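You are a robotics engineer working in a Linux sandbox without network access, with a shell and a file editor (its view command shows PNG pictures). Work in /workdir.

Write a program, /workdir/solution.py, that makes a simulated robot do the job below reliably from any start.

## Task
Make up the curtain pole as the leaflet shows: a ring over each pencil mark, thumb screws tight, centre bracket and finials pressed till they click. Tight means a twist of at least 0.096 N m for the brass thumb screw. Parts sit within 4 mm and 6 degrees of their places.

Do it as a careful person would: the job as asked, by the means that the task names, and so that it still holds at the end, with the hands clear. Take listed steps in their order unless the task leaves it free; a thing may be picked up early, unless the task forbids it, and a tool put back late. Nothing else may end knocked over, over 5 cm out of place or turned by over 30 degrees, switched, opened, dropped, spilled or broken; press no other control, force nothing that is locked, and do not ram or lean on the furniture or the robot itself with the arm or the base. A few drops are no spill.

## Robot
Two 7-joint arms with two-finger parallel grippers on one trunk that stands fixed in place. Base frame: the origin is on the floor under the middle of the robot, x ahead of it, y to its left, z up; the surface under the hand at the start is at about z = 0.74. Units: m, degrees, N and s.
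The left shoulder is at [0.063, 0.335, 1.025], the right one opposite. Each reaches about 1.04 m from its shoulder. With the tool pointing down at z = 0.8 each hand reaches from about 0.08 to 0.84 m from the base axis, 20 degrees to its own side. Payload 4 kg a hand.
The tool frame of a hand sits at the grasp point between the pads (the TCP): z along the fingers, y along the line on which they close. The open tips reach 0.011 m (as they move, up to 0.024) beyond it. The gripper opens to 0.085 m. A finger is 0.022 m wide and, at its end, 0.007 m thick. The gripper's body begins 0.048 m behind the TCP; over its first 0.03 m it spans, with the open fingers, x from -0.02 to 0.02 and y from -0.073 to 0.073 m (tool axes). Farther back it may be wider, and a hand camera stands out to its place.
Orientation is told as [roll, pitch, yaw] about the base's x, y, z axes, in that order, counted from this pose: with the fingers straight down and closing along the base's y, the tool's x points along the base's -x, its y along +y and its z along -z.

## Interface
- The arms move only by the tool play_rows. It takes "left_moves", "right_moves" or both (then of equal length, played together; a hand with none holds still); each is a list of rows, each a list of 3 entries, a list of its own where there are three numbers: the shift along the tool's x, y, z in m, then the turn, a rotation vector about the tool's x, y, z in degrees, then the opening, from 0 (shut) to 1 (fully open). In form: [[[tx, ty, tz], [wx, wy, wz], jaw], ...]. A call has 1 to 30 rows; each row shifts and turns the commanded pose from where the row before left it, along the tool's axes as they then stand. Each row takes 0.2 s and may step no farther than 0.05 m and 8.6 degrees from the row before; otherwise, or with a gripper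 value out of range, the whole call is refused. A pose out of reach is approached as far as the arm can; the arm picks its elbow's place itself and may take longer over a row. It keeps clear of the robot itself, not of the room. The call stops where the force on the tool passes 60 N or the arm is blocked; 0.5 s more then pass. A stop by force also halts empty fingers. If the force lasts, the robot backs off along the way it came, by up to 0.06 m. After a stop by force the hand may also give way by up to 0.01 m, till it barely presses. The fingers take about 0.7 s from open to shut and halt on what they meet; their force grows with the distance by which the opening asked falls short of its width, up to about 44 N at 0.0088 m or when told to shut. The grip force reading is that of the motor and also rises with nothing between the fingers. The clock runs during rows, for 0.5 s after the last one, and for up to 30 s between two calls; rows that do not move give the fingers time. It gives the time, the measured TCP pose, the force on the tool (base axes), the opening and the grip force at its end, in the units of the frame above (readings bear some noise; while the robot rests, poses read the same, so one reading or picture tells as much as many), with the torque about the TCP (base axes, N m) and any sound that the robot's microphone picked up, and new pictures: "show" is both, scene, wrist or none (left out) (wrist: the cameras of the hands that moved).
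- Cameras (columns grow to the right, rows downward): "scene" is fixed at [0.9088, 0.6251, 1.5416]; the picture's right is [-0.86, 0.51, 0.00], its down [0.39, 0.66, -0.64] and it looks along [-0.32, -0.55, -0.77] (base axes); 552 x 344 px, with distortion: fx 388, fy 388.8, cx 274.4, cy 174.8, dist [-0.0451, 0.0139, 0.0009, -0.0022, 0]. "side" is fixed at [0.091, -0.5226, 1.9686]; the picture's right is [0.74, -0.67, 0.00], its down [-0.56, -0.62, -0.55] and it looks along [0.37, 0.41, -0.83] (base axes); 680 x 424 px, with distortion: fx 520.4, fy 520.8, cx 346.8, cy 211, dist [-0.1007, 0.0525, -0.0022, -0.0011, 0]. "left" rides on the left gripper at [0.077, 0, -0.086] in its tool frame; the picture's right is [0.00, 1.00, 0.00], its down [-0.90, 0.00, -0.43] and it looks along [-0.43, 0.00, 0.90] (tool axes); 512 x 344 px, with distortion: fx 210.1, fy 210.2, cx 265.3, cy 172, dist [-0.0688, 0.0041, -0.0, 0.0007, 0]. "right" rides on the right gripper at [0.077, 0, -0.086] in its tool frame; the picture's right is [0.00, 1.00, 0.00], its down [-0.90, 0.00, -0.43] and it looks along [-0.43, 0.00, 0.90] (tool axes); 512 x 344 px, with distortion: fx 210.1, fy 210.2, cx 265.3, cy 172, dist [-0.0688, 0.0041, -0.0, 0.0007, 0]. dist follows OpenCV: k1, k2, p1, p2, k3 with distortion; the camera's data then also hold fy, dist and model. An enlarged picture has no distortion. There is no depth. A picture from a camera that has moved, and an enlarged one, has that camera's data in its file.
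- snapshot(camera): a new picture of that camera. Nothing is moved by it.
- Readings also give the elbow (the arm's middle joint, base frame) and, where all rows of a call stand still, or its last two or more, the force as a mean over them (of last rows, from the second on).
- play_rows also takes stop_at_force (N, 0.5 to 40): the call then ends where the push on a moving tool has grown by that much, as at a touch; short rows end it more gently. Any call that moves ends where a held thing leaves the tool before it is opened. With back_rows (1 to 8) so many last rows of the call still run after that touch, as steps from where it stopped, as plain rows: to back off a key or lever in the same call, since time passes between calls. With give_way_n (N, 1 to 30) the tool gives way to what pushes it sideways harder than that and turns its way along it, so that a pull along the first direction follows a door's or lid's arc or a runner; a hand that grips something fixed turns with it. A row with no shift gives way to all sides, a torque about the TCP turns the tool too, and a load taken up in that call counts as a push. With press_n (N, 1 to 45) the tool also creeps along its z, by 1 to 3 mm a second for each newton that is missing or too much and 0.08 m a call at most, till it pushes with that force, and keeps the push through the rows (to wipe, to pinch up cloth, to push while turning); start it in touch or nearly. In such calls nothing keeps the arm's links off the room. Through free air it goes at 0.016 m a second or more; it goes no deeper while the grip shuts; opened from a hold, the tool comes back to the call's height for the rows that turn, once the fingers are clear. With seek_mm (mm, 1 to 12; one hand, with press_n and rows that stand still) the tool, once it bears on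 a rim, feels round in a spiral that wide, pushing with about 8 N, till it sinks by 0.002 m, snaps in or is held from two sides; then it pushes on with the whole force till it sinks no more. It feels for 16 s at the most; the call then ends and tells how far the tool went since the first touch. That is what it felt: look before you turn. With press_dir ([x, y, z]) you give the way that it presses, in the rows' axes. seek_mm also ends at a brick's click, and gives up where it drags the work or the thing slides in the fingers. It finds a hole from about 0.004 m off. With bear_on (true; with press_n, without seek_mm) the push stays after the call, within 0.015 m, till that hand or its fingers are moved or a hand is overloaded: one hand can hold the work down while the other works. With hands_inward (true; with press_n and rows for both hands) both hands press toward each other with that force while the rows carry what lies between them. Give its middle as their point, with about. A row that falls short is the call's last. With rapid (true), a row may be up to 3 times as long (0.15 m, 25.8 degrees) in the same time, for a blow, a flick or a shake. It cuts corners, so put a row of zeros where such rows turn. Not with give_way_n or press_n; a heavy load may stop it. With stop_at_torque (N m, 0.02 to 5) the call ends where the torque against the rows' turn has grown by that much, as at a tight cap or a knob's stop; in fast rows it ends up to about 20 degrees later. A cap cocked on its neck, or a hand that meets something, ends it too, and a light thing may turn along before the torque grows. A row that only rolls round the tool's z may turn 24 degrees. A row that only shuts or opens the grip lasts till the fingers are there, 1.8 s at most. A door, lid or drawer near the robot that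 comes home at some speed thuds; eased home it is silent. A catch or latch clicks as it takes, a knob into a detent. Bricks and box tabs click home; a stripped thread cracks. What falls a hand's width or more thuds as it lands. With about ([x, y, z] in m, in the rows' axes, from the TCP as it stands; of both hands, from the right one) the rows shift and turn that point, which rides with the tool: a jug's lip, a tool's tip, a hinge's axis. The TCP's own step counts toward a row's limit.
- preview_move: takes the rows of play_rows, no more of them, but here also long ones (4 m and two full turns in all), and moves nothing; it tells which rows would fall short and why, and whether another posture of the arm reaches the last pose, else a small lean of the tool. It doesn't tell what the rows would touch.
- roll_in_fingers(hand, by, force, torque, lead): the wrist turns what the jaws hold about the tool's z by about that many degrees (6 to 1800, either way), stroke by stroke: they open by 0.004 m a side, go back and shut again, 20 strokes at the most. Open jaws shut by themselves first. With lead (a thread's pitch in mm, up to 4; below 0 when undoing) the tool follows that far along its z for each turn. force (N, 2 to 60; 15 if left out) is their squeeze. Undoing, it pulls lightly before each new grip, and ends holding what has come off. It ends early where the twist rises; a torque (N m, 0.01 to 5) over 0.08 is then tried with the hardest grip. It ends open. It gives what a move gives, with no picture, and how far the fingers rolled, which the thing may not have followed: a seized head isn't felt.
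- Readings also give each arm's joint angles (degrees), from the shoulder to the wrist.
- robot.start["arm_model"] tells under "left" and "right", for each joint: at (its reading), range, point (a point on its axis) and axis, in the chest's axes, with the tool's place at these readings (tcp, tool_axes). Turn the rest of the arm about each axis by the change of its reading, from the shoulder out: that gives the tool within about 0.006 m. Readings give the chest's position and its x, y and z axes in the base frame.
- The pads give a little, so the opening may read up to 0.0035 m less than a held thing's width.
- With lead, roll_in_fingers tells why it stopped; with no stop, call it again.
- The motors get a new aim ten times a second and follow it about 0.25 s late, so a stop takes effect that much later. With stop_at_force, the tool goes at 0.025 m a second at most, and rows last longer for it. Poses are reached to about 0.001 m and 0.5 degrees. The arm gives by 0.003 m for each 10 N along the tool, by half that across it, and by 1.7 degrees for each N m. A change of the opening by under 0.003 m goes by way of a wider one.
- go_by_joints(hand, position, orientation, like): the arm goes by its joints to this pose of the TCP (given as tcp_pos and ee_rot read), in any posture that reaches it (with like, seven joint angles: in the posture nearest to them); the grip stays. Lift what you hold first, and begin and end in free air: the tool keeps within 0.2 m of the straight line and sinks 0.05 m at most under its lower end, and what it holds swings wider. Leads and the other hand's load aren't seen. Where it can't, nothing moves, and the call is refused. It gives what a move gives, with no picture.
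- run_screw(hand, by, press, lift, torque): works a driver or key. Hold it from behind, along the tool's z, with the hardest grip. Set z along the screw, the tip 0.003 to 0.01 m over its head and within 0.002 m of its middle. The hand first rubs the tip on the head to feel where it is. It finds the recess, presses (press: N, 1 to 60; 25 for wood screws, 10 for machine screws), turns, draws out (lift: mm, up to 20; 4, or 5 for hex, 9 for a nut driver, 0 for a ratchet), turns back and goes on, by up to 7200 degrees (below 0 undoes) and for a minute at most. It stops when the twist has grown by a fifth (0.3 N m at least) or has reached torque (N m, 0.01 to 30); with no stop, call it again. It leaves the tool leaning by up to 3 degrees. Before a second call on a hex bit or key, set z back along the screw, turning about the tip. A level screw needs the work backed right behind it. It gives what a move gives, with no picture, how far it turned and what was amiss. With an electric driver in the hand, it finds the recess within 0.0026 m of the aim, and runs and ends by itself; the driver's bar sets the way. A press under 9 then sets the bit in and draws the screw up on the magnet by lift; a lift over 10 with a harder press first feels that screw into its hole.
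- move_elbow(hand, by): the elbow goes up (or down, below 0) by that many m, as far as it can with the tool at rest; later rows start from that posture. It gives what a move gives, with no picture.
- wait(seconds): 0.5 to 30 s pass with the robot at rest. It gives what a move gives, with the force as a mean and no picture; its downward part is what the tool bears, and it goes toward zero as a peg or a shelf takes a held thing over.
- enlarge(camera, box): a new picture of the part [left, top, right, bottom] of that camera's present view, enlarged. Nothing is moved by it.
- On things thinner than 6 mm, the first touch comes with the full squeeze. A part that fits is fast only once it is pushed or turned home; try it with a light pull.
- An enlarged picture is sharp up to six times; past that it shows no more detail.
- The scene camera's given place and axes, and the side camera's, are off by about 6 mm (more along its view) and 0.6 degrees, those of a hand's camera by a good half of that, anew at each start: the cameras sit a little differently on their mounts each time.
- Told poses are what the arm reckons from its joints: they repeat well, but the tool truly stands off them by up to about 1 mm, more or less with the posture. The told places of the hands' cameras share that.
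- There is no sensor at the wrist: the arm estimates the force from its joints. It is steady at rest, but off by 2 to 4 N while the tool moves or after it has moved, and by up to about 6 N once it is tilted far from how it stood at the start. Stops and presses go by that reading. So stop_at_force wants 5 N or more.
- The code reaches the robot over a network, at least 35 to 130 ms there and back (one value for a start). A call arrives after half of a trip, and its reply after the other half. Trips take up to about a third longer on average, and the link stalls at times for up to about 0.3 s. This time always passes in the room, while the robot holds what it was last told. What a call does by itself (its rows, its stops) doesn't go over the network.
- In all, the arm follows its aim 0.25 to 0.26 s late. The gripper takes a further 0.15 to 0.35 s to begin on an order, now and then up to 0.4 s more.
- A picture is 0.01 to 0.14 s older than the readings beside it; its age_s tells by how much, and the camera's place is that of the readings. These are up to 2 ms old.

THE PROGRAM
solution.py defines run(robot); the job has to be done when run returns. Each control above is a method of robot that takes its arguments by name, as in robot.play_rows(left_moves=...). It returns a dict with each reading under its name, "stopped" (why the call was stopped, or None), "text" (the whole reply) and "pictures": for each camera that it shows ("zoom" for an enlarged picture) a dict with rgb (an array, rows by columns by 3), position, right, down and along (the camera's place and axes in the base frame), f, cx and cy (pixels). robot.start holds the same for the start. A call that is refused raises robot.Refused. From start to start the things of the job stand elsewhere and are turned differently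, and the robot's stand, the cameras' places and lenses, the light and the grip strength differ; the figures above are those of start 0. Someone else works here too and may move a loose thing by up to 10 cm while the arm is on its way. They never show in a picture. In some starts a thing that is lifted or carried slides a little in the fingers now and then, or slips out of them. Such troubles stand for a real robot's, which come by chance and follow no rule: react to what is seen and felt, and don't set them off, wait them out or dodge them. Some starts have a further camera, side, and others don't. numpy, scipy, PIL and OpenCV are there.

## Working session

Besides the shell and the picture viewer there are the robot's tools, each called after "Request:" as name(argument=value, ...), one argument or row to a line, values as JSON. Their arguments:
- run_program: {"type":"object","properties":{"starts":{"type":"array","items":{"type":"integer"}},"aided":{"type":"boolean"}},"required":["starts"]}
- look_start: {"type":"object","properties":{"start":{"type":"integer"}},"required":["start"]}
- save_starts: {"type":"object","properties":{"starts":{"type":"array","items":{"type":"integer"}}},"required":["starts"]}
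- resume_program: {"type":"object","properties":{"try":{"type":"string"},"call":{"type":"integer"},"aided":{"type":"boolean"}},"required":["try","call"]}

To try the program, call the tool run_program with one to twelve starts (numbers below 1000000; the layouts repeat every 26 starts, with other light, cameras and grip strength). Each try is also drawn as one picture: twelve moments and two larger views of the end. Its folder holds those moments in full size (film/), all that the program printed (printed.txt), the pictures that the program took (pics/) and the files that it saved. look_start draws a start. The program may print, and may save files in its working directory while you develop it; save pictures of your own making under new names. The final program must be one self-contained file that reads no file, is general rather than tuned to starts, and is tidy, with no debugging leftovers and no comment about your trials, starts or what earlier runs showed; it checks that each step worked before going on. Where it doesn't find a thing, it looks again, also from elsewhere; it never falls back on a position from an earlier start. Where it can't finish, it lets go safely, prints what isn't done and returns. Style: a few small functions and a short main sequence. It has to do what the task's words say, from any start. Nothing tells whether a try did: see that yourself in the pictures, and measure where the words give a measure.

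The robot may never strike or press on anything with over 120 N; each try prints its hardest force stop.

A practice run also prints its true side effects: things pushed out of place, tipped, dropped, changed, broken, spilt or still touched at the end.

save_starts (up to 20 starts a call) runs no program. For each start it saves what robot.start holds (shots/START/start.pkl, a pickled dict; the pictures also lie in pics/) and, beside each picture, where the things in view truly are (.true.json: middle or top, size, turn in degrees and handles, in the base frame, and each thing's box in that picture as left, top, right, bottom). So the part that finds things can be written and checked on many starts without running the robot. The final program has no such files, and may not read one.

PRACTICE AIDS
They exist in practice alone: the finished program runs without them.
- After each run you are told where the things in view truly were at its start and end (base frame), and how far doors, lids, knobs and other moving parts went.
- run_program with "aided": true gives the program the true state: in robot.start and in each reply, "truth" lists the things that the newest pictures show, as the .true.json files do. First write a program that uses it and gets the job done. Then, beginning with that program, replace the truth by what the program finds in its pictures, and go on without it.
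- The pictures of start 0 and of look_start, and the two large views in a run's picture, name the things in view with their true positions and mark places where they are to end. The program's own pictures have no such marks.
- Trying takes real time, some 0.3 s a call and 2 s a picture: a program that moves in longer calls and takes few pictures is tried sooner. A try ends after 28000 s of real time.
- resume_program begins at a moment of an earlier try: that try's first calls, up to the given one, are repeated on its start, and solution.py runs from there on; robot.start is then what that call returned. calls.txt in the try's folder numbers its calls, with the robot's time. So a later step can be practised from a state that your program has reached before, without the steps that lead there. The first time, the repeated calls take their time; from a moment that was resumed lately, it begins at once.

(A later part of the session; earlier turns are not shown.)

```bash
cd /workdir/dev; cat f_arm.py k_main.py z_dev.py m_full.py
```

```text
# ---------------------------------------------------------------- the room and the arms

CAMERA_AS_TOLD = shift(0.0769, 0, -0.0861) @ turn(Y, -25.5) @ turn(Z, 90)
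FULL_GAP = 0.085


class Trouble(Exception):
    """A step did not work out."""


def expect(condition, complaint):
    if not condition:
        raise Trouble(complaint)


def moved_balls(T, balls):
    """Balls carried by each of the poses T."""
    T = np.reshape(T, (-1, 4, 4))
    centres = np.einsum("nij,mj->nmi", T[:, :3, :3], balls[:, :3]) + T[:, None, :3, 3]
    return np.c_[centres.reshape(-1, 3), np.tile(balls[:, 3], len(T))]


def link_balls(side, joints):
    elbow, wrist, _ = forward(side, np.atleast_2d(joints))
    points = [SHOULDERS[side] + s * (elbow - SHOULDERS[side]) for s in np.linspace(0.4, 1, 5)]
    points = np.vstack(points + [elbow + s * (wrist - elbow) for s in np.linspace(0.2, 1, 5)])
    return np.c_[points, np.full(len(points), 0.058)]


def crowding(gaps):
    """A cost for passing this close to things; infinite where something would be touched."""
    return np.inf if gaps.min() < 0.0008 else np.sum((np.clip(0.01 - gaps, 0, None) / 0.005) ** 2)


class Cell:
    """The robot and all that is known of the table."""

    def __init__(self, robot):
        self.robot, self.reply = robot, dict(robot.start)
        self.arms = {side: Arm(self, side) for side in OUTWARD}
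        self.things, self.batten = [], None
        self.front, self.right, self.left = 0.45, -0.54, 0.44
        self.table, self.pressed = None, None

    def call(self, control, **arguments):
        """Any control but a camera; a click is put down to the part that was last pressed."""
        reply = getattr(self.robot, control)(**arguments)
        self.reply.update(reply)
        for arm in self.arms.values():
            arm.pose = arm.told_pose()
        if self.pressed and any(sound in reply.get("heard", "") for sound in ("snap", "click")):
            self.pressed.fast = True
        return reply

    def loose(self, kind):
        return [t for t in self.things if t.kind is kind and t.carrier is None]

    def seated(self, kind=None):
        return [t for t in self.things if t.carrier is self.batten and kind in (None, t.kind)]

    def on_table(self, x, y):
        return cv2.pointPolygonTest(self.table, (float(x), float(y)), False) >= 0

    def keep_out(self):
        """The table, the space past its ends, and the space behind the work, where the leaflet stands."""
        boxes = [(shift(self.front + 0.48, 0, TABLE - 0.1), (1, 3, 0.1984)),
                 (shift(0.5, self.left + 0.58, 1), (3, 1, 3)), (shift(0.5, self.right - 0.58, 0.3), (3, 1, 1))]
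        if self.batten is None:
            return boxes + [(shift(1, 0, TABLE), (1.1, 3, 0.24)), (shift(1.35, 0, 1), (1, 3, 1))]
        places = apply(inv(self.batten.pose), [t.pose[:3, 3] for t in self.things if t.carrier is None])
        rear = places[np.abs(places[:, 1]) < 0.38, 0].max() + 0.07
        return boxes + [(self.batten.pose @ shift(rear) @ turn(Y, 15) @ shift(0.15, 0, 0.18), (0.3, 0.7, 0.4))]

    def obstacles(self, ignore=(), more=()):
        things = [t for t in self.things if t not in ignore and not isinstance(t.carrier, Arm)]
        return boxes_of(things, self.keep_out() + list(more))


def gaps_to(obstacles, balls):
    """The least distance from the balls to each box."""
    frames, halves = obstacles
    gaps = np.full(len(frames), 1.0)
    low, high = balls[:, :3].min(0), balls[:, :3].max(0)
    middle = np.abs(frames[:, :3, :3] @ ((low + high) / 2) + frames[:, :3, 3]) - halves
    near = (middle < np.abs(frames[:, :3, :3]) @ ((high - low) / 2) + 0.08).all(1)
    out = np.abs(balls[:, :3] @ np.swapaxes(frames[near, :3, :3], 1, 2) + frames[near, None, :3, 3]) - halves[near, None]
    distance = np.linalg.norm(np.maximum(out, 0), axis=2) + np.minimum(out.max(2), 0) - balls[:, 3]
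    gaps[near] = distance.min(1)
    return gaps


def along_path(poses, step=0.015):
    path = [poses[0]]
    for A, B in zip(poses, poses[1:]):
        distance, degrees = apart(A, B)
        count = int(max(distance / step, degrees / 10)) + 1
        path += [between(A, B, (k + 1) / count) for k in range(count)]


def over(T):
    """A pose above T and above all that stands on the table."""
    return shift(-0.02, 0, max(0.01, 0.99 - T[2, 3])) @ T


class Arm:
    def __init__(self, cell, side):
        self.cell, self.side, self.out = cell, side, OUTWARD[side]
        self.camera, self.offsets = CAMERA_AS_TOLD, []
        self.aim = self.pose = self.told_pose()
        self.opening, self.grip, self.lane = FULL_GAP, None, []

    def read(self, name):
        return np.array(self.cell.reply[f"{self.side}_{name}"])

    def told_pose(self):
        return pose(self.read("tcp_pos"), Rotation.from_euler("xyz", self.read("ee_rot"), degrees=True).as_matrix() @ TOOL_DOWN)

    @property
    def gap(self):
        return float(self.read("finger_gap"))

    @property
    def other(self):
        return self.cell.arms["right" if self.side == "left" else "left"]

    @property
    def load(self):
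        return next((t for t in self.cell.things if t.carrier is self), None)

    @property
    def rest(self):
        return shift(0.6, 0.38 * self.out, 1.04) @ leaning(0, 22)

    def balls(self):
        balls = hand_balls(self.gap)
        return np.vstack([balls, moved_balls(self.load.local, self.load.kind.balls)]) if self.load else balls

    # planning

    def strains(self, poses):
        """Postures for the first pose, and how hard it is to go on from each through the other poses."""
        joints, strain = map(np.array, zip(*[postures(self.side, T) for T in poses]))
        wrist_roll = np.abs(np.diff(joints[..., 4], axis=0)).max(0, initial=0)
        return joints[0], strain.max(0) + np.minimum(wrist_roll / 90, 1.5) ** 2

    def cost(self, poses, openings, obstacles):
        """How hard it is for the hand to pass through these poses in straight lines, with an opening for each leg."""
        joints, strain = self.strains(poses)
        for k in np.argsort(strain):
            if np.isfinite(strain[k]) and gaps_to(obstacles, link_balls(self.side, joints[k])).min() > 0.005:
                balls = [moved_balls(along_path(poses[n:n + 2]), hand_balls(gap)) for n, gap in enumerate(openings)]
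                return strain[k] + crowding(gaps_to(obstacles, np.vstack(balls)))
        return np.inf

    def body(self, joints, balls):
        return np.vstack([link_balls(self.side, joints), moved_balls(forward(self.side, joints)[2], balls)])

    def swing_test(self, obstacles):
        """A test of the straight way between two sets of joint angles: the arm must stay 2 cm from everything,
        or at least as far as it is at the ends."""
        own, others = self.balls(), self.other.body(self.other.read("joint angles"), self.other.balls()[::3])

        def gaps(joints):
            balls = self.body(joints, own)
            big = balls[balls[:, 3] > 0.0075]
            return np.append(gaps_to(obstacles, balls), (cdist(big[:, :3], others[:, :3]) - big[:, 3:] - others[:, 3]).min())

        def clear(start, end):
            least = np.minimum(0.02, np.minimum(gaps(start), gaps(end)) - 0.002)
            way = np.linspace(start, end, int(np.abs(end - start).max() / 3) + 3)
            return all((gaps(joints) > least).all() for joints in (way[len(way) // 2], way[1::5], way))

        return clear

    def posture_near(self, T, joints):
        choices, strain = postures(self.side, T)
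        return choices[np.argmin(strain + np.abs(choices - joints).max(1) / 10)] if np.isfinite(strain.min()) else joints

    def detours(self, start, end):
        """Joint angles halfway between two sets, with the hand lifted, and more and more scattered."""
        scatter = np.random.default_rng(len(self.cell.things) + int(self.cell.reply["time_s"])).normal(size=(150, 7))
        vias = (start + end) / 2 + np.linspace(0, 1, 150)[:, None] * (scatter * (20, 15, 20, 20, 25, 25, 25) - (0, 25, 0, 0, 0, 0, 0))
        tips = forward(self.side, vias)[2][:, :3, 3]
        allowed = ((vias > JOINT_LOW + 12) & (vias < JOINT_HIGH - 12)).all(1) & (vias[:, 1] > 5)
        return vias[allowed & (tips[:, 0] > 0.4) & (tips[:, 2] > 0.95) & (tips[:, 2] < 1.25)]

    def route(self, poses):
        """Joint angles along a clear way to the first of these poses."""
        obstacles = self.cell.obstacles()
        clear, now = self.swing_test(obstacles), self.read("joint angles")
        joints, strain = self.strains(poses)
        ends = [joints[k] for k in np.argsort(strain + np.abs(joints - now).max(1) / 100)
                if np.isfinite(strain[k]) and gaps_to(obstacles, link_balls(self.side, joints[k])).min() > 0.005]
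        up = self.posture_near(over(self.pose), now)
        up = up if clear(now, up) else now
        for end in ends[:4]:
            down = self.posture_near(over(poses[0]), end)
            down = down if clear(down, end) else end
            detours = ([up, via, down] for via in self.detours(up, down))
            for stops in itertools.chain(([], [down], [up], [up, down]), detours):
                chain = [now] + stops + [end]
                if all(clear(a, b) for a, b in zip(chain, chain[1:])):
                    return chain
        return None

    def legs(self, start, end):
        """The straight way between two sets of joint angles, in legs on which the tool keeps near its line."""
        way = np.linspace(start, end, 21)
        track = forward(self.side, way)[2][:, :3, 3]
        if (np.linalg.norm(track - np.linspace(track[0], track[-1], 21), axis=1).max() < 0.12
                and track[:, 2].min() > track[[0, -1], 2].min() - 0.03 and np.abs(end - start).max() < 150):
            return [end] * int(np.abs(end - start).max() > 0)
        return self.legs(start, way[10]) + self.legs(way[10], end)

    # moving

    def swing(self, T, joints):
        """Go by the joints; False if the robot will not."""
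        orientation = Rotation.from_matrix(T[:3, :3] @ TOOL_DOWN).as_euler("xyz", degrees=True)
        try:
            stopped = self.cell.call("go_by_joints", hand=self.side, position=T[:3, 3].tolist(),
                                     orientation=orientation.tolist(), like=joints.tolist())["stopped"]
        except self.cell.robot.Refused:
            return False
        self.aim = self.pose if stopped else T
        if stopped:
            raise Trouble(stopped)
        return True

    def travel(self, *poses):
        """Go through free air to the first pose, in a posture that suits the others too."""
        self.lane = []
        expect(np.isfinite(self.strains(poses)[1].min()), f"the {self.side} hand cannot reach there")
        for _ in range(4):
            chain = self.route(poses)
            if chain:
                legs = [joints for a, b in zip(chain, chain[1:]) for joints in self.legs(a, b)]
                if all(self.swing(forward(self.side, q)[2], q) for q in legs[:-1]) and self.swing(poses[0], chain[-1]):
                    return
            self.move(over(self.pose), between(over(self.pose), over(poses[0]), 0.5))
            self.aim = self.pose
        raise Trouble(f"the {self.side} arm has no clear way")

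    def park(self):
        if apart(self.pose, self.rest)[0] > 0.02:
            self.travel(self.rest)

    def rows(self, poses, speed, spin):
        """Rows that take the aim through these poses; each makes up for the rounding of the one before."""
        rows = []
        for goal in poses:
            start = self.aim
            distance, degrees = apart(start, goal)
            count = int(max(distance / speed, degrees / spin) / 0.2) + 1
            for k in range(count):
                step = inv(self.aim) @ between(start, goal, (k + 1) / count)
                offset, rotation = step[:3, 3].round(4), rotvec(step).round(1)
                rows.append([offset.tolist(), rotation.tolist(), self.opening / FULL_GAP])
                self.aim = self.aim @ twist(np.r_[offset, np.radians(rotation)])
        return rows

    def still(self, count=1):
        return [[[0, 0, 0], [0, 0, 0], self.opening / FULL_GAP]] * count

    def play(self, rows, **options):
        """Gives the reason if the rows were cut short; the robot then aims at where the hand is."""
        reply = self.cell.call("play_rows", **{f"{self.side}_moves": rows}, **options)
        stopped = reply["stopped"] or next((remark for remark in reply if "out of reach" in remark), None)
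        if stopped:
            self.aim = self.pose
        return stopped

    def move(self, *poses, speed=0.12, spin=40, **options):
        """Straight lines through these poses; gives the reason if the move was stopped."""
        rows = self.rows(poses, speed, spin)
        for k in range(0, len(rows), 30):
            stopped = self.play(rows[k:k + 30], **options)
            if stopped:
                return stopped
        return None

    def go(self, *poses, **options):
        """A move through free air."""
        stopped = self.move(*poses, **options)
        distance, degrees = apart(self.pose, self.aim)
        if distance > 0.0018 or degrees > 0.9:
            self.aim = self.pose
        expect(not stopped and distance < 0.015, stopped or f"the {self.side} hand fell short")

    def settle(self, T):
        """Go to T and trim the aim until the measured pose agrees."""
        if apart(self.pose, T)[0] > 0.002:
            self.go(T, speed=0.06)
        for _ in range(2):
            distance, degrees = apart(self.pose, T)
            if distance > 0.0008 or degrees > 0.7:
                self.trim(T)

    def trim(self, T):
        self.move(between(self.aim, self.aim @ inv(self.pose) @ T, 0.6))

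    def open_to(self, opening):
        self.opening = float(np.clip(opening, 0, FULL_GAP))
        self.play(self.still())

    def push(self, direction, newtons, slack=0.005):
        """Push along a direction (batten axes) until the force has grown by so much, and ease off.
        The arm gives about 1 mm for each newton; the slack is the free way allowed for besides."""
        way = (slack + 0.001 * newtons) * self.cell.batten.pose[:3, :3] @ direction
        if not self.move(pose(way) @ self.pose, speed=0.015, stop_at_force=newtons):
            self.move(self.pose)

    def bear_down(self, newtons):
        self.play(self.still(8), press_n=newtons, press_dir=(-self.pose[2, :3]).tolist(), bear_on=True)
        self.aim = self.pose

    # looking

    def picture(self, frame):
        """An enlarged picture. Its camera's place tells where the hand has come to rest since the last reading,
        but for a steady offset between the two."""
        data = self.cell.robot.enlarge(camera=self.side, box=[int(v) for v in frame])["pictures"]["zoom"]
        axes = Rotation.from_matrix(np.column_stack([data["right"], data["down"], data["along"]])).as_matrix()
        tool, told = pose(data["position"], axes) @ inv(CAMERA_AS_TOLD), self.told_pose()
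        self.offsets.append(np.r_[told[:3, 3] - tool[:3, 3], np.radians(rotvec(told @ inv(tool)))])
        offset = twist(np.median(self.offsets, axis=0))
        self.pose = pose(tool[:3, 3] + offset[:3, 3], offset[:3, :3] @ tool[:3, :3])
        return Picture(data, self)

    def look(self, points, margin=0.01):
        """An enlarged picture that takes in these points (base frame)."""
        lens = self.cell.robot.start["pictures"][self.side]
        size = np.array(lens["rgb"].shape[1::-1])
        seen = apply(inv(self.pose @ self.camera), np.atleast_2d(points))
        seen[:, 2] = np.maximum(seen[:, 2], 0.03)
        ray = np.clip(np.vstack([(seen[:, :2] + m) / seen[:, 2:] for m in (-margin, margin)]), -1.5, 1.5)
        uv = (lens["cx"], lens["cy"]) + lens["f"] * ray * (1 + lens["dist"][0] * np.sum(ray ** 2, 1, keepdims=True))
        uv = np.clip(uv, 0, size)
        span = size * max(1 / 6, (np.ptp(uv, axis=0) / size).max())
        corner = np.clip((uv.min(0) + uv.max(0) - span) / 2, 0, size - span)
        return self.picture(np.r_[corner, corner + span])


def viewpoint(target, heading, lean, distance):
    """The tool pose that puts the target in the middle of the hand camera's picture."""
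    camera = pose(R=(leaning(heading, lean) @ CAMERA_AS_TOLD)[:3, :3])
    return pose(target) @ camera @ shift(z=-distance) @ inv(CAMERA_AS_TOLD)




# ---------------------------------------------------------------- the job

TRIES = 6


def leaflet():
    """The steps of the job in their order: what each is called, and how it is done."""
    sides = list(zip(("left", "right"), ENDS))
    return ([("centre bracket", fit_centre_bracket)]
            + [(f"{side} half pole", fit_pole, end) for side, end in sides]
            + [(f"{side} thumb screw", fit_screw, end) for side, end in sides]
            + [(f"{side} ring {k + 1}", hang_ring, end, mark) for side, end in sides for k, mark in enumerate(MARKS)]
            + [(f"{side} end bracket", fit_end_bracket, end) for side, end in sides]
            + [(f"{side} finial", fit_finial, end) for side, end in sides])


def done(cell, name, action, *arguments):
    """Carry out an action; gives whether it worked, and says why if it did not."""
    try:
        action(*arguments)
    except (Trouble, cell.robot.Refused, np.linalg.LinAlgError) as trouble:
        print(f"{name}: {trouble}")
        return False
    return True


def attempt(cell, name, step, *arguments):
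    """Do a step; after a trouble, take stock anew and try again."""
    for tries in range(TRIES):
        if (not tries or done(cell, name, recover, cell)) and done(cell, name, step, cell, *arguments):
            return True
    return False


def withdraw(cell):
    """Leave the hands empty and clear of the work."""
    for action in (back_off, put_away, Arm.park):
        for arm in cell.arms.values():
            done(cell, f"{arm.side} hand", action, arm)


def run(robot):
    cell = Cell(robot)
    checks = [(f"last check of the {name}", *step) for name, *step in leaflet()]
    steps = [("finding the parts", get_ready), ("making room", make_room)] + leaflet() + checks
    while steps and attempt(cell, *steps[0]):
        steps.pop(0)
    withdraw(cell)
    print("Not done: " + ", ".join(step[0] for step in steps[:len(leaflet())]) if steps else "The curtain pole is made up.")
# ---- development aids
import pickle, sys, time, traceback, base64, zlib, builtins
np.set_printoptions(precision=4, suppress=True, linewidth=190)
LOG = open('log.txt', 'w', buffering=1)
def log(*a): builtins.print(*a, file=LOG)
class Dev: watch = False; torque = False; quiet = False; calls = 0; pics = 0; tag = ''; cell = None; t0 = time.time()
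_call = Cell.call
def _logged(self, control, **k):
    Dev.cell = self
    try: r = _call(self, control, **k); Dev.calls += 1
    except self.robot.Refused as e:
        log('  REFUSED', control, k.get('hand'), np.round(k.get('position', 0), 3), np.round(k.get('orientation', 0)), np.round(k.get('like', 0)), 'from', self.reply.get(str(k.get('hand')) + '_joint angles'), e); raise
    if control not in ('enlarge', 'snapshot'):
        h = k.get('hand') or ('left' if 'left_moves' in k else 'right')
        extra = {a: b for a, b in r.items() if a not in KNOWN and 'allow' not in a and 'mean' not in a and 'still' not in a}
        opts = {a: np.round(b, 2).tolist() if not isinstance(b, (bool, str)) else b for a, b in k.items() if 'moves' not in a and a not in ('hand', 'position', 'orientation', 'like')}
        c = lambda v: str(v).replace(',', '')
        opts.pop('press_dir', 0)
        log(f"  #{Dev.calls} {r.get('time_s')} {control[:2]} {h[0]}{len(k.get(h + '_moves', []))} {opts or ''}", c(r.get(h + '_tcp_pos')), c(r.get(h + '_ee_rot')), 'F', c(r.get(h + '_mean force', r.get(h + '_wrist_force'))), 'M' + c(r.get(h + '_ft_torque')) if Dev.torque else '', 'g', r.get(h + '_finger_gap'), r.get(h + '_grip_force'),
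            np.round(r.get(h + '_joint angles')).astype(int).tolist() if control[:2] == 'go' else '', r['stopped'] or '', extra or '')
        if Dev.watch: tr(self, 'ring')
    return r
Cell.call = _logged
_picture = Arm.picture
def _counted(self, frame):
    Dev.calls += 1; return _picture(self, frame)
Arm.picture = _counted
KNOWN = {'stopped', 'text', 'time_s', 'pictures', 'truth', 'chest position', 'chest axes'} | {f'{h}_{n}' for h in ('left', 'right') for n in ('tcp_pos', 'ee_rot', 'wrist_force', 'ft_torque', 'finger_gap', 'grip_force', 'joint angles', 'elbow')}
_pinit = Picture.__init__
def _pic(self, data, arm):
    _pinit(self, data, arm); Dev.pics += 1
    self.name = f'p{Dev.calls + 0:04d}'
    things = [(t.kind.name, t.pose, 'hand' if isinstance(t.carrier, Arm) else 'batten' if t.carrier else None) for t in arm.cell.things]
    d = dict(data, side=arm.side, gap=arm.gap, camera=arm.camera, things=things, T=arm.pose, q=arm.read('joint angles'), other_q=arm.other.read('joint angles'), other_T=arm.other.pose, bounds=dict(table=arm.cell.table, front=arm.cell.front, left=arm.cell.left, right=arm.cell.right), truth=arm.cell.reply.get('truth'))
    d['rgb'] = cv2.imencode('.png', data['rgb'])[1]
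    pickle.dump(d, open(self.name + '.pkl', 'wb'))
Picture.__init__ = _pic
_fit = fit
FITS = []
def fit(pictures, thing, spread, reach, frame=None, **k):
    r = _fit(pictures, thing, spread, reach, frame, **k)
    F = thing.pose if frame is None else frame
    D = inv(F) @ r[0] @ inv(thing.pose) @ F
    if not Dev.quiet:
        log(f"    fit {thing.kind.name} {[p.name for p in pictures][:2]} d={np.round(D[:3, 3] * 1000, 2)} r={np.round(rotvec(D), 2)} q={r[1]:.2f} n={r[2]} at {r[0][:3, 3]}")
        FITS.append(([p.name for p in pictures], thing.kind.name, thing.pose, r[0]))
    return r
def scene(cell, name, P=None, size=0.15, cam='scene'):
    lens = cell.robot.start['pictures'].get(cam) or START_LENS[cam]
    c = np.array([lens['right'], lens['down'], lens['along']]) @ (np.array(P) - lens['position']); u = np.array([lens['cx'], lens['cy']]) + lens['f'] * c[:2] / c[2]; w = size / c[2] * lens['f'] / 2
    H, W = lens['rgb'].shape[:2]
    r = cell.call('enlarge', camera=cam, box=[int(max(0, u[0] - 1.6 * w)), int(max(0, u[1] - w)), int(min(W, u[0] + 1.6 * w)), int(min(H, u[1] + w))])
    cv2.imwrite(name + '.png', r['pictures']['zoom']['rgb'][..., ::-1])
def truth(cell, *names):
    r = cell.call('snapshot', camera='side'); t = r.get('truth') or []
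    log('TRUTH', [(x['name'], x['centre'], x['yaw'], x['tilt']) for x in t if any(n in x['name'] for n in names)])
def save_state(cell, name):
    ix = {id(t): i for i, t in enumerate(cell.things)}
    st = dict(things=[(t.kind.name, t.local, t.carrier.side if isinstance(t.carrier, Arm) else ix.get(id(t.carrier))) for t in cell.things], more=[(t.place, t.missing, t.fast) for t in cell.things],
              arms={s: {k: (v if k != 'grip' or v is None else v.__dict__) for k, v in a.__dict__.items() if k not in ('cell', 'pose')} for s, a in cell.arms.items()},
              cell={k: v for k, v in cell.__dict__.items() if k not in ('robot', 'reply', 'arms', 'things', 'batten', 'pressed')}, calls=Dev.calls,
              lens={c: {k: (v if k != 'rgb' else np.zeros(v.shape[:2] + (0,))) for k, v in p.items()} for c, p in cell.robot.start['pictures'].items()})
    pickle.dump(st, open(f'state_{name}.pkl', 'wb')); log('STATE', name, 'call', Dev.calls, 'time', cell.reply['time_s'], 'real', round(time.time() - Dev.t0))
def load_state(robot, text):
    st = pickle.loads(zlib.decompress(base64.b64decode(text)))
    robot.start['pictures'] = st['lens']
    cell = Cell(robot); K = {v.name: v for v in globals().values() if isinstance(v, Kind)}
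    cell.things = [Thing(K[n], T) for n, T, c in st['things']]
    for t, (n, T, c) in zip(cell.things, st['things']): t.carrier = cell.arms[c] if isinstance(c, str) else None if c is None else cell.things[c]
    for t, m in zip(cell.things, st['more']): t.place, t.missing, t.fast = m
    cell.batten = next((t for t in cell.things if t.kind is BATTEN), None)
    for s, a in st['arms'].items(): cell.arms[s].__dict__.update(a)
    for a in cell.arms.values():
        if a.grip: d = a.grip; a.grip = Grip((0, 0, 0), 0, 0, 0, 0); a.grip.__dict__.update(d)
    cell.__dict__.update(st['cell']); Dev.calls = st['calls']
    return cell
def guarded(body):
    def run(robot):
        try: body(robot)
        except Exception: log(traceback.format_exc()); builtins.print(traceback.format_exc()[-200:])
        pickle.dump(FITS, open('fits.pkl', 'wb')); log('END real', round(time.time() - Dev.t0), 'calls', Dev.calls, 'pics', Dev.pics)
    return run
KINDS={'oak batten':BATTEN,'centre bracket':CENTRE,'end bracket':END,'half pole':POLE,'brass thumb screw':SCREW,'brass ball finial':FINIAL,'brass curtain ring':RING}
def from_truth(tt):
    things=[]
    for t in tt:
        k=KINDS.get(t['name']); x,y,z=t['centre']
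        if k is None: continue
        if k is BATTEN: T=standing(x,y,TABLE,(t['yaw']+180)%180-90)
        elif k is POLE: T=standing(x,y,TABLE+IN_CRADLE,(t['yaw']+90)%180-90)
        elif k is RING: T=standing(x,y,TABLE+IN_RACK,(t['yaw']+180)%180-90)
        elif k is SCREW and t['tilt']>150: T=standing(x,y,TABLE+0.022)@turn(X,180)
        else: T=standing(x,y,TABLE,t['yaw']+90)
        things.append(Thing(k,T))
    poles=sorted([t for t in things if t.kind is POLE],key=lambda t:t.pose[0,3]); rings=[t for t in things if t.kind is RING]
    if len(poles)==2:
        T=poles[0].pose.copy(); T[:3,3]=(poles[0].pose[:3,3]+poles[1].pose[:3,3])/2; T[2,3]=TABLE; things.append(Thing(CRADLE,T))
        poles[0].pose=poles[0].pose@shift(y=-0.108); poles[1].pose=poles[1].pose@turn(Z,180)@shift(y=-0.108)
    if len(rings)==6:
        T=rings[0].pose.copy(); T[:3,3]=np.mean([r.pose[:3,3] for r in rings],0); T[2,3]=TABLE; things.append(Thing(RACK,T))
    return things
def aided_things(cell):
    tt=[]
    for cam in ('scene','side','left','right'):
        if cam in cell.robot.start['pictures']:
            for t in cell.call('snapshot',camera=cam).get('truth') or []:
                if not any(o['name']==t['name'] and o['centre']==t['centre'] for o in tt): tt.append(t)
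    cell.things=from_truth(tt); cell.batten=next(t for t in cell.things if t.kind is BATTEN)
    ys=[t.pose[1,3] for t in cell.things]; cell.left=max(0.42,max(ys)+0.04); cell.right=min(-0.54,min(ys)-0.04)
    log([t.kind.name for t in cell.things])
def where(cell,thing):
    T=inv(cell.batten.pose)@thing.pose; log('    AT',thing.kind.name,np.round(T[:3,3]*1000,1),'y',np.round(T[:3,1],3),'z',np.round(T[:3,2],3))
def tr(cell,*names,cam='scene'):
    if 'truth' not in cell.robot.start: return
    t=cell.call('snapshot',camera=cam).get('truth')
    if not t: return
    b=[x for x in t if 'batten' in x['name']][0]; B=standing(*b['centre'][:2],TABLE,(b['yaw']+180)%180-90)
    log('      TRUE batten',b['centre'],b['yaw'],[(x['name'][-6:],np.round(apply(inv(B),x['centre'])*1000,1).tolist(),round((x['yaw']-b['yaw']+90)%180-90,1),x['tilt']) for x in t if any(n in x['name'] for n in names) and x['centre'][2]>0.79])
def done(cell, name, action, *arguments):
    try:
        action(*arguments)
    except (Trouble, cell.robot.Refused, np.linalg.LinAlgError) as trouble:
        log('TROUBLE', name, trouble, [f'{f.name}:{f.lineno}' for f in traceback.extract_tb(trouble.__traceback__)[1:-1]]); builtins.print('TROUBLE', name, str(trouble)[:50])
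        save_state(cell, f'trouble{Dev.calls}')
        if 'truth' in cell.robot.start: alltruth(cell)
        return False
    return True
def alltruth(cell):
    tt=[]
    for cam in ('scene','side'):
        if cam in cell.robot.start['pictures']:
            for t in cell.call('snapshot',camera=cam).get('truth') or []:
                if not any(o['name']==t['name'] and o['centre']==t['centre'] for o in tt): tt.append(t)
    log('ALLTRUE',[(t['name'].split()[-1],t['centre'],t['yaw'],t['tilt']) for t in tt])
_plan=plan
def plan(cell,kind,path,arms):
    w=_plan(cell,kind,path,arms); log('  PLAN',kind.name,w.arm.side,'grip',(kind.grips+kind.spare).index(w.grip),round(w.cost,1),'direct' if w.path is path else 'RELAY'); return w
if globals().get('QUICK'):
    def fit_screw(cell,end):
        if not seated_at(cell, SCREW, screw_place(end)): start_screw(cell,end)
        s=seated_at(cell, SCREW, screw_place(end)); s.missing=False
@guarded
def run(robot):
    cell=load_state(robot,STATE) if 'STATE' in globals() else Cell(robot)
    if getattr(cell,'troubled',0): done(cell,'resume',recover,cell)
    steps=[("finding the parts", get_ready), ("making room", make_room)]+leaflet()+leaflet()*(not globals().get('QUICK'))
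    for k,(name,*step) in enumerate(steps):
        if k<getattr(cell,'step',0): continue
        log('STEP',k,name); cell.step=k; cell.troubled=0; save_state(cell,f'{k}'); cell.troubled=1
        if not attempt(cell,name,*step): builtins.print('NOT DONE',name); break
        if k<17: tr(cell,'')
        if k>=globals().get('LAST',99): return
    log('STEP',99,'withdraw'); withdraw(cell); tr(cell,'')
```

Request:
run_program(
  starts=[301,306,310,319],
  aided=true,
)

```text
start 301: the program ran to its end; ended at 661 s after 317 calls; force stops 0; side effects: none; picture: runs/038_start301/film.png
truly, at the start (base frame, m): oak batten middle [0.821, -0.077, 0.758], turned -101.0 degrees; half pole middle [0.574, -0.072, 0.764], turned -176.0 degrees; end bracket middle [0.701, -0.081, 0.779], turned -39.0 degrees; half pole middle [0.626, -0.074, 0.764], turned -176.0 degrees; end bracket middle [0.78, -0.382, 0.779], turned -89.0 degrees; brass curtain ring middle [0.578, 0.343, 0.778], turned -86.0 degrees; brass curtain ring middle [0.581, 0.309, 0.778], turned -86.0 degrees; brass curtain ring middle [0.583, 0.275, 0.778], turned -86.0 degrees; brass curtain ring middle [0.586, 0.241, 0.778], turned -86.0 degrees; brass curtain ring middle [0.588, 0.207, 0.778], turned -86.0 degrees; brass curtain ring middle [0.591, 0.173, 0.778], turned -86.0 degrees; centre bracket middle [0.673, -0.481, 0.781], turned 90.0 degrees; brass thumb screw middle [0.656, 0.19, 0.751], turned 105.0 degrees; brass ball finial middle [0.57, -0.491, 0.765], turned 149.0 degrees; brass thumb screw middle [0.685, 0.452, 0.751], turned -121.0 degrees; brass ball finial middle [0.568, -0.247, 0.765], turned 78.0 degrees
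truly, at the end (base frame, m): oak batten middle [0.821, -0.077, 0.758], turned -101.0 degrees; half pole middle [0.574, -0.072, 0.764], turned -176.0 degrees; end bracket middle [0.701, -0.081, 0.779], turned -39.0 degrees; half pole middle [0.626, -0.074, 0.764], turned -176.0 degrees; end bracket middle [0.78, -0.382, 0.779], turned -89.0 degrees; brass curtain ring middle [0.74, 0.193, 0.742], turned -31.0 degrees; brass curtain ring middle [0.631, 0.078, 0.742], turned 173.0 degrees; brass curtain ring middle [0.635, 0.299, 0.752], turned 1.0 degrees; brass curtain ring middle [0.622, -0.299, 0.742], turned 47.0 degrees; brass curtain ring middle [0.729, 0.113, 0.742], turned -41.0 degrees; brass curtain ring middle [0.619, -0.211, 0.742], turned -168.0 degrees; centre bracket middle [0.673, -0.481, 0.781], turned 90.0 degrees; brass thumb screw middle [0.656, 0.19, 0.751], turned 105.0 degrees; brass ball finial middle [0.57, -0.491, 0.765], turned 149.0 degrees; brass thumb screw middle [0.685, 0.452, 0.751], turned -121.0 degrees; brass ball finial middle [0.568, -0.247, 0.765], turned 78.0 degrees

start 306: the program ran to its end; ended at 513 s after 250 calls; force stops 0; side effects: none; picture: runs/038_start306/film.png
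truly, at the start (base frame, m): oak batten middle [0.803, -0.01, 0.758], turned -100.0 degrees; half pole middle [0.58, -0.187, 0.764], turned -146.0 degrees; end bracket middle [0.714, -0.403, 0.779], turned -14.0 degrees; half pole middle [0.627, -0.163, 0.764], turned -146.0 degrees; end bracket middle [0.682, -0.698, 0.779], turned -71.0 degrees; brass curtain ring middle [0.593, 0.183, 0.778], turned -101.0 degrees; brass curtain ring middle [0.587, 0.15, 0.778], turned -101.0 degrees; brass curtain ring middle [0.58, 0.116, 0.778], turned -101.0 degrees; brass curtain ring middle [0.574, 0.083, 0.778], turned -101.0 degrees; brass curtain ring middle [0.568, 0.049, 0.778], turned -101.0 degrees; brass curtain ring middle [0.561, 0.016, 0.778], turned -101.0 degrees; centre bracket middle [0.885, -0.345, 0.781], turned 148.0 degrees; brass thumb screw middle [0.62, 0.345, 0.751], turned -147.0 degrees; brass ball finial middle [0.638, -0.356, 0.765], turned -129.0 degrees; brass thumb screw middle [0.689, 0.129, 0.751], turned -111.0 degrees; brass ball finial middle [0.734, -0.486, 0.765], turned 79.0 degrees
truly, at the end (base frame, m): oak batten middle [0.803, -0.01, 0.758], turned -100.0 degrees; half pole middle [0.58, -0.187, 0.764], turned -146.0 degrees; end bracket middle [0.714, -0.403, 0.779], turned -14.0 degrees; half pole middle [0.627, -0.163, 0.764], turned -146.0 degrees; end bracket middle [0.682, -0.698, 0.779], turned -71.0 degrees; brass curtain ring middle [0.742, 0.023, 0.742], turned 168.0 degrees; brass curtain ring middle [0.684, 0.103, 0.742], turned -18.0 degrees; brass curtain ring middle [0.646, 0.079, 0.742], turned -43.0 degrees; brass curtain ring middle [0.663, -0.019, 0.742], turned 97.0 degrees; brass curtain ring middle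 [0.756, -0.277, 0.753], turned -100.0 degrees; brass curtain ring middle [0.68, -0.076, 0.742], turned 4.0 degrees; centre bracket middle [0.885, -0.345, 0.781], turned 148.0 degrees; brass thumb screw middle [0.62, 0.345, 0.751], turned -147.0 degrees; brass ball finial middle [0.638, -0.356, 0.765], turned -129.0 degrees; brass thumb screw middle [0.705, 0.126, 0.75], turned -101.0 degrees; brass ball finial middle [0.734, -0.486, 0.765], turned 79.0 degrees

start 310: the program ran to its end; ended at 635 s after 305 calls; force stops 0; side effects: none; picture: runs/038_start310/film.png
truly, at the start (base frame, m): oak batten middle [0.86, -0.005, 0.758], turned 99.0 degrees; half pole middle [0.634, -0.042, 0.764], turned 177.0 degrees; end bracket middle [0.703, -0.475, 0.779], turned 135.0 degrees; half pole middle [0.686, -0.051, 0.764], turned 177.0 degrees; end bracket middle [0.753, -0.139, 0.779], turned 87.0 degrees; brass curtain ring middle [0.642, 0.353, 0.778], turned -101.0 degrees; brass curtain ring middle [0.635, 0.319, 0.778], turned -101.0 degrees; brass curtain ring middle [0.629, 0.286, 0.778], turned -101.0 degrees; brass curtain ring middle [0.622, 0.253, 0.778], turned -101.0 degrees; brass curtain ring middle [0.616, 0.219, 0.778], turned -101.0 degrees; brass curtain ring middle [0.61, 0.186, 0.778], turned -101.0 degrees; centre bracket middle [0.798, -0.469, 0.781], turned -171.0 degrees; brass thumb screw middle [0.692, 0.101, 0.751], turned 2.0 degrees; brass ball finial middle [0.657, -0.2, 0.765], turned -94.0 degrees; brass thumb screw middle [0.568, 0.064, 0.751], turned -72.0 degrees; brass ball finial middle [0.745, -0.387, 0.765], turned -139.0 degrees
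truly, at the end (base frame, m): oak batten middle [0.86, -0.005, 0.758], turned 99.0 degrees; half pole middle [0.634, -0.042, 0.764], turned 177.0 degrees; end bracket middle [0.703, -0.475, 0.779], turned 135.0 degrees; half pole middle [0.686, -0.051, 0.764], turned 177.0 degrees; end bracket middle [0.753, -0.139, 0.779], turned 87.0 degrees; brass curtain ring middle [0.743, -0.227, 0.742], turned 35.0 degrees; brass curtain ring middle [0.717, 0.207, 0.742], turned -92.0 degrees; brass curtain ring middle [0.754, -0.032, 0.742], turned -146.0 degrees; brass curtain ring middle [0.63, -0.272, 0.742], turned 52.0 degrees; brass curtain ring middle [0.75, 0.035, 0.742], turned -29.0 degrees; brass curtain ring middle [0.604, 0.092, 0.742], turned -123.0 degrees; centre bracket middle [0.798, -0.469, 0.781], turned -171.0 degrees; brass thumb screw middle [0.692, 0.101, 0.751], turned 2.0 degrees; brass ball finial middle [0.657, -0.2, 0.765], turned -94.0 degrees; brass thumb screw middle [0.568, 0.064, 0.751], turned -72.0 degrees; brass ball finial middle [0.745, -0.387, 0.765], turned -139.0 degrees

start 319: the program ran to its end; ended at 656 s after 323 calls; force stops 0; side effects: none; picture: runs/038_start319/film.png
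truly, at the start (base frame, m): oak batten middle [0.794, 0.01, 0.758], turned -91.0 degrees; half pole middle [0.567, -0.026, 0.764], turned 170.0 degrees; end bracket middle [0.704, 0.135, 0.779], turned -149.0 degrees; half pole middle [0.617, -0.041, 0.764], turned 170.0 degrees; end bracket middle [0.624, -0.317, 0.779], turned 90.0 degrees; brass curtain ring middle [0.588, 0.359, 0.778], turned -87.0 degrees; brass curtain ring middle [0.59, 0.325, 0.778], turned -87.0 degrees; brass curtain ring middle [0.591, 0.291, 0.778], turned -87.0 degrees; brass curtain ring middle [0.593, 0.258, 0.778], turned -87.0 degrees; brass curtain ring middle [0.595, 0.224, 0.778], turned -87.0 degrees; brass curtain ring middle [0.597, 0.19, 0.778], turned -87.0 degrees; centre bracket middle [0.774, -0.289, 0.781], turned 14.0 degrees; brass thumb screw middle [0.738, 0.289, 0.751], turned 3.0 degrees; brass ball finial middle [0.689, -0.162, 0.765], turned 125.0 degrees; brass thumb screw middle [0.678, 0.453, 0.751], turned -105.0 degrees; brass ball finial middle [0.694, -0.255, 0.765], turned -3.0 degrees
truly, at the end (base frame, m): oak batten middle [0.794, 0.01, 0.758], turned -91.0 degrees; half pole middle [0.567, -0.026, 0.764], turned 170.0 degrees; end bracket middle [0.704, 0.135, 0.779], turned -149.0 degrees; half pole middle [0.617, -0.041, 0.764], turned 170.0 degrees; end bracket middle [0.624, -0.317, 0.779], turned 90.0 degrees; brass curtain ring middle [0.587, 0.359, 0.778], turned -87.0 degrees; brass curtain ring middle [0.62, 0.091, 0.742], turned 60.0 degrees; brass curtain ring middle [0.692, 0.196, 0.742], turned 175.0 degrees; brass curtain ring middle [0.707, -0.331, 0.742], turned 43.0 degrees; brass curtain ring middle [0.685, 0.041, 0.742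], turned -118.0 degrees; brass curtain ring middle [0.696, -0.013, 0.742], turned 102.0 degrees; centre bracket middle [0.774, -0.289, 0.781], turned 14.0 degrees; brass thumb screw middle [0.738, 0.289, 0.751], turned 3.0 degrees; brass ball finial middle [0.689, -0.162, 0.765], turned 125.0 degrees; brass thumb screw middle [0.678, 0.453, 0.751], turned -105.0 degrees; brass ball finial middle [0.694, -0.255, 0.765], turned -3.0 degrees
```

```bash
cd /workdir; grep -h "EXP\|DROP" runs/038*/log.txt | cut -c1-330
```

```text
EXP ERR Trouble('the right hand cannot reach there') ['run:2241', 'travel:789', 'expect:568']
DROP (np.float64(0.7400000000000002), np.float64(0.14000000000000046)) [([0.635, 0.299, 0.752], 1.0, 117), ([0.729, 0.113, 0.742], -41.0, 90)]
EXP no way
DROP (np.float64(0.6600000000000001), np.float64(-0.2599999999999999)) [([0.635, 0.299, 0.752], 1.0, 117), ([0.729, 0.113, 0.742], -41.0, 90), ([0.619, -0.211, 0.742], -168.0, 90)]
EXP no way
DROP (np.float64(0.6400000000000001), np.float64(0.10000000000000042)) [([0.631, 0.078, 0.742], 159.0, 90), ([0.635, 0.299, 0.752], 1.0, 117), ([0.729, 0.113, 0.742], -41.0, 90), ([0.619, -0.211, 0.742], -168.0, 90)]
EXP no way
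DROP (np.float64(0.6400000000000001), np.float64(-0.31999999999999995)) [([0.631, 0.078, 0.742], 159.0, 90), ([0.635, 0.299, 0.752], 1.0, 117), ([0.622, -0.299, 0.742], 47.0, 90), ([0.729, 0.113, 0.742], -41.0, 90), ([0.619, -0.211, 0.742], -168.0, 90)]
EXP no way
DROP (np.float64(0.7200000000000002), np.float64(0.02000000000000035)) [([0.671, 0.052, 0.742], -58.0, 90), ([0.631, 0.078, 0.742], 173.0, 90), ([0.635, 0.299, 0.752], 1.0, 117), ([0.622, -0.299, 0.742], 47.0, 90), ([0.729, 0.113, 0.742], -41.0, 90), ([0.619, -0.211, 0.742], -168.0, 90)]
EXP B l35 err[ 0.2  0.1 -0.4] g0.042 | 1 c[-0.4 -0.4  0.2] tilt 0.2 g0.042 f13.5 | 1 c[-0.4 -0.4  0.3] tilt 0.1 g0.042 f13.7 | 1 c[-0.4 -0.3 -0. ] tilt 0.0 g0.042 f13.2 -> [([0.588, 0.208, 0.778], 1)]
DROP (np.float64(0.7400000000000002), np.float64(0.22000000000000053)) [([0.74, 0.193, 0.742], -31.0, 90), ([0.631, 0.078, 0.742], 173.0, 90), ([0.635, 0.299, 0.752], 1.0, 117), ([0.622, -0.299, 0.742], 47.0, 90), ([0.729, 0.113, 0.742], -41.0, 90), ([0.619, -0.211, 0.742], -168.0, 90)]
EXP no way
EXP ERR ValueError('high <= 0') ['run:2236', 'numpy.random._generator.Generator.integers:677', 'numpy.random._bounded_integers._rand_int64:1334']
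DROP (np.float64(0.6800000000000002), np.float64(3.3306690738754696e-16)) [([0.663, -0.019, 0.742], 97.0, 90)]
EXP no way
DROP (np.float64(0.7000000000000002), np.float64(0.060000000000000386)) [([0.742, 0.023, 0.742], 168.0, 90), ([0.663, -0.019, 0.742], 97.0, 90)]
EXP no way
DROP (np.float64(0.6800000000000002), np.float64(-0.09999999999999976)) [([0.742, 0.023, 0.742], 168.0, 90), ([0.663, -0.019, 0.742], 97.0, 90), ([0.68, -0.076, 0.742], 4.0, 90)]
EXP no way
DROP (np.float64(0.6600000000000001), np.float64(0.060000000000000386)) [([0.742, 0.023, 0.742], 168.0, 90), ([0.647, 0.08, 0.742], 88.0, 90), ([0.663, -0.019, 0.742], 97.0, 90), ([0.68, -0.076, 0.742], 4.0, 90)]
EXP no way
EXP ERR Trouble('the right hand cannot reach there') ['run:2241', 'travel:789', 'expect:568']
DROP (np.float64(0.7200000000000002), np.float64(-0.31999999999999995)) [([0.742, 0.023, 0.742], 168.0, 90), ([0.684, 0.103, 0.742], -18.0, 90), ([0.646, 0.079, 0.742], -43.0, 90), ([0.663, -0.019, 0.742], 97.0, 90), ([0.756, -0.277, 0.753], -100.0, 120), ([0.68, -0.076, 0.742], 4.0, 90)]
EXP no way
EXP ERR ValueError('high <= 0') ['run:2236', 'numpy.random._generator.Generator.integers:677', 'numpy.random._bounded_integers._rand_int64:1334']
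EXP ERR ValueError('high <= 0') ['run:2236', 'numpy.random._generator.Generator.integers:677', 'numpy.random._bounded_integers._rand_int64:1334']
DROP (np.float64(0.6400000000000001), np.float64(-0.29999999999999993)) [([0.63, -0.272, 0.742], 52.0, 90)]
EXP no way
DROP (np.float64(0.7400000000000002), np.float64(-0.2599999999999999)) [([0.743, -0.227, 0.742], 35.0, 90), ([0.63, -0.272, 0.742], 52.0, 90)]
EXP no way
DROP (np.float64(0.7600000000000002), np.float64(3.3306690738754696e-16)) [([0.743, -0.227, 0.742], 35.0, 90), ([0.754, -0.032, 0.742], -146.0, 90), ([0.63, -0.272, 0.742], 52.0, 90)]
EXP no way
DROP (np.float64(0.7600000000000002), np.float64(0.060000000000000386)) [([0.743, -0.227, 0.742], 35.0, 90), ([0.754, -0.032, 0.742], -146.0, 90), ([0.63, -0.272, 0.742], 52.0, 90), ([0.75, 0.035, 0.742], -29.0, 90)]
EXP no way
DROP (np.float64(0.7200000000000002), np.float64(0.1800000000000005)) [([0.743, -0.227, 0.742], 35.0, 90), ([0.711, 0.209, 0.742], 68.0, 90), ([0.754, -0.032, 0.742], -146.0, 90), ([0.63, -0.272, 0.742], 52.0, 90), ([0.75, 0.035, 0.742], -29.0, 90)]
EXP A l35 err[0.3 0.4 0.3] g0.0 | 0 c[ 4.1  0.6 -2.3] tilt 1.5 g0.0 f16.9 | 0 c[ 4.1  0.6 -2.3] tilt 1.5 g0.0 f16.6
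EXP ERR Trouble('the left hand does not hold the part') ['run:2262', 'check_grip:1418', 'expect:568']
DROP (np.float64(0.6000000000000001), np.float64(0.12000000000000044)) [([0.743, -0.227, 0.742], 35.0, 90), ([0.717, 0.207, 0.742], -92.0, 90), ([0.754, -0.032, 0.742], -146.0, 90), ([0.63, -0.272, 0.742], 52.0, 90), ([0.75, 0.035, 0.742], -29.0, 90), ([0.604, 0.092, 0.742], -123.0, 90)]
EXP no way
EXP ERR ValueError('high <= 0') ['run:2236', 'numpy.random._generator.Generator.integers:677', 'numpy.random._bounded_integers._rand_int64:1334']
EXP ERR ValueError('high <= 0') ['run:2236', 'numpy.random._generator.Generator.integers:677', 'numpy.random._bounded_integers._rand_int64:1334']
DROP (np.float64(0.6200000000000001), np.float64(0.12000000000000044)) [([0.62, 0.091, 0.742], 60.0, 90)]
EXP no way
DROP (np.float64(0.7000000000000002), np.float64(3.3306690738754696e-16)) [([0.62, 0.091, 0.742], 60.0, 90), ([0.685, 0.041, 0.742], -118.0, 90)]
EXP no way
DROP (np.float64(0.7000000000000002), np.float64(0.22000000000000053)) [([0.62, 0.091, 0.742], 60.0, 90), ([0.692, 0.196, 0.742], 175.0, 90), ([0.685, 0.041, 0.742], -118.0, 90)]
EXP no way
DROP (np.float64(0.7000000000000002), np.float64(-0.36)) [([0.62, 0.091, 0.742], 60.0, 90), ([0.692, 0.196, 0.742], 175.0, 90), ([0.707, -0.331, 0.742], 43.0, 90), ([0.685, 0.041, 0.742], -118.0, 90)]
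EXP no way
DROP (np.float64(0.7000000000000002), np.float64(-0.0399999999999997)) [([0.62, 0.091, 0.742], 60.0, 90), ([0.692, 0.196, 0.742], 175.0, 90), ([0.707, -0.331, 0.742], 43.0, 90), ([0.685, 0.041, 0.742], -118.0, 90), ([0.684, -0.021, 0.742], 18.0, 90)]
EXP A l35 err[ 0.5 -0.  -0.6] g0.0422 | 1 c[-0.1  0.3  0.4] tilt 0.4 g0.0422 f24.5 | 1 c[-0.1  0.3  0.5] tilt 0.4 g0.0422 f25.1 | 1 c[-0.2  0.3  0.4] tilt 0.5 g0.0422 f24.9 -> [([0.597, 0.19, 0.778], 1)]
DROP (np.float64(0.7000000000000002), np.float64(-0.0399999999999997)) [([0.62, 0.091, 0.742], 60.0, 90), ([0.692, 0.196, 0.742], 175.0, 90), ([0.707, -0.331, 0.742], 43.0, 90), ([0.685, 0.041, 0.742], -118.0, 90), ([0.696, -0.013, 0.742], 102.0, 90)]
EXP no way
EXP ERR Trouble('the right hand cannot reach there') ['run:2241', 'travel:789', 'expect:568']
EXP ERR ValueError('high <= 0') ['run:2236', 'numpy.random._generator.Generator.integers:677', 'numpy.random._bounded_integers._rand_int64:1334']
```

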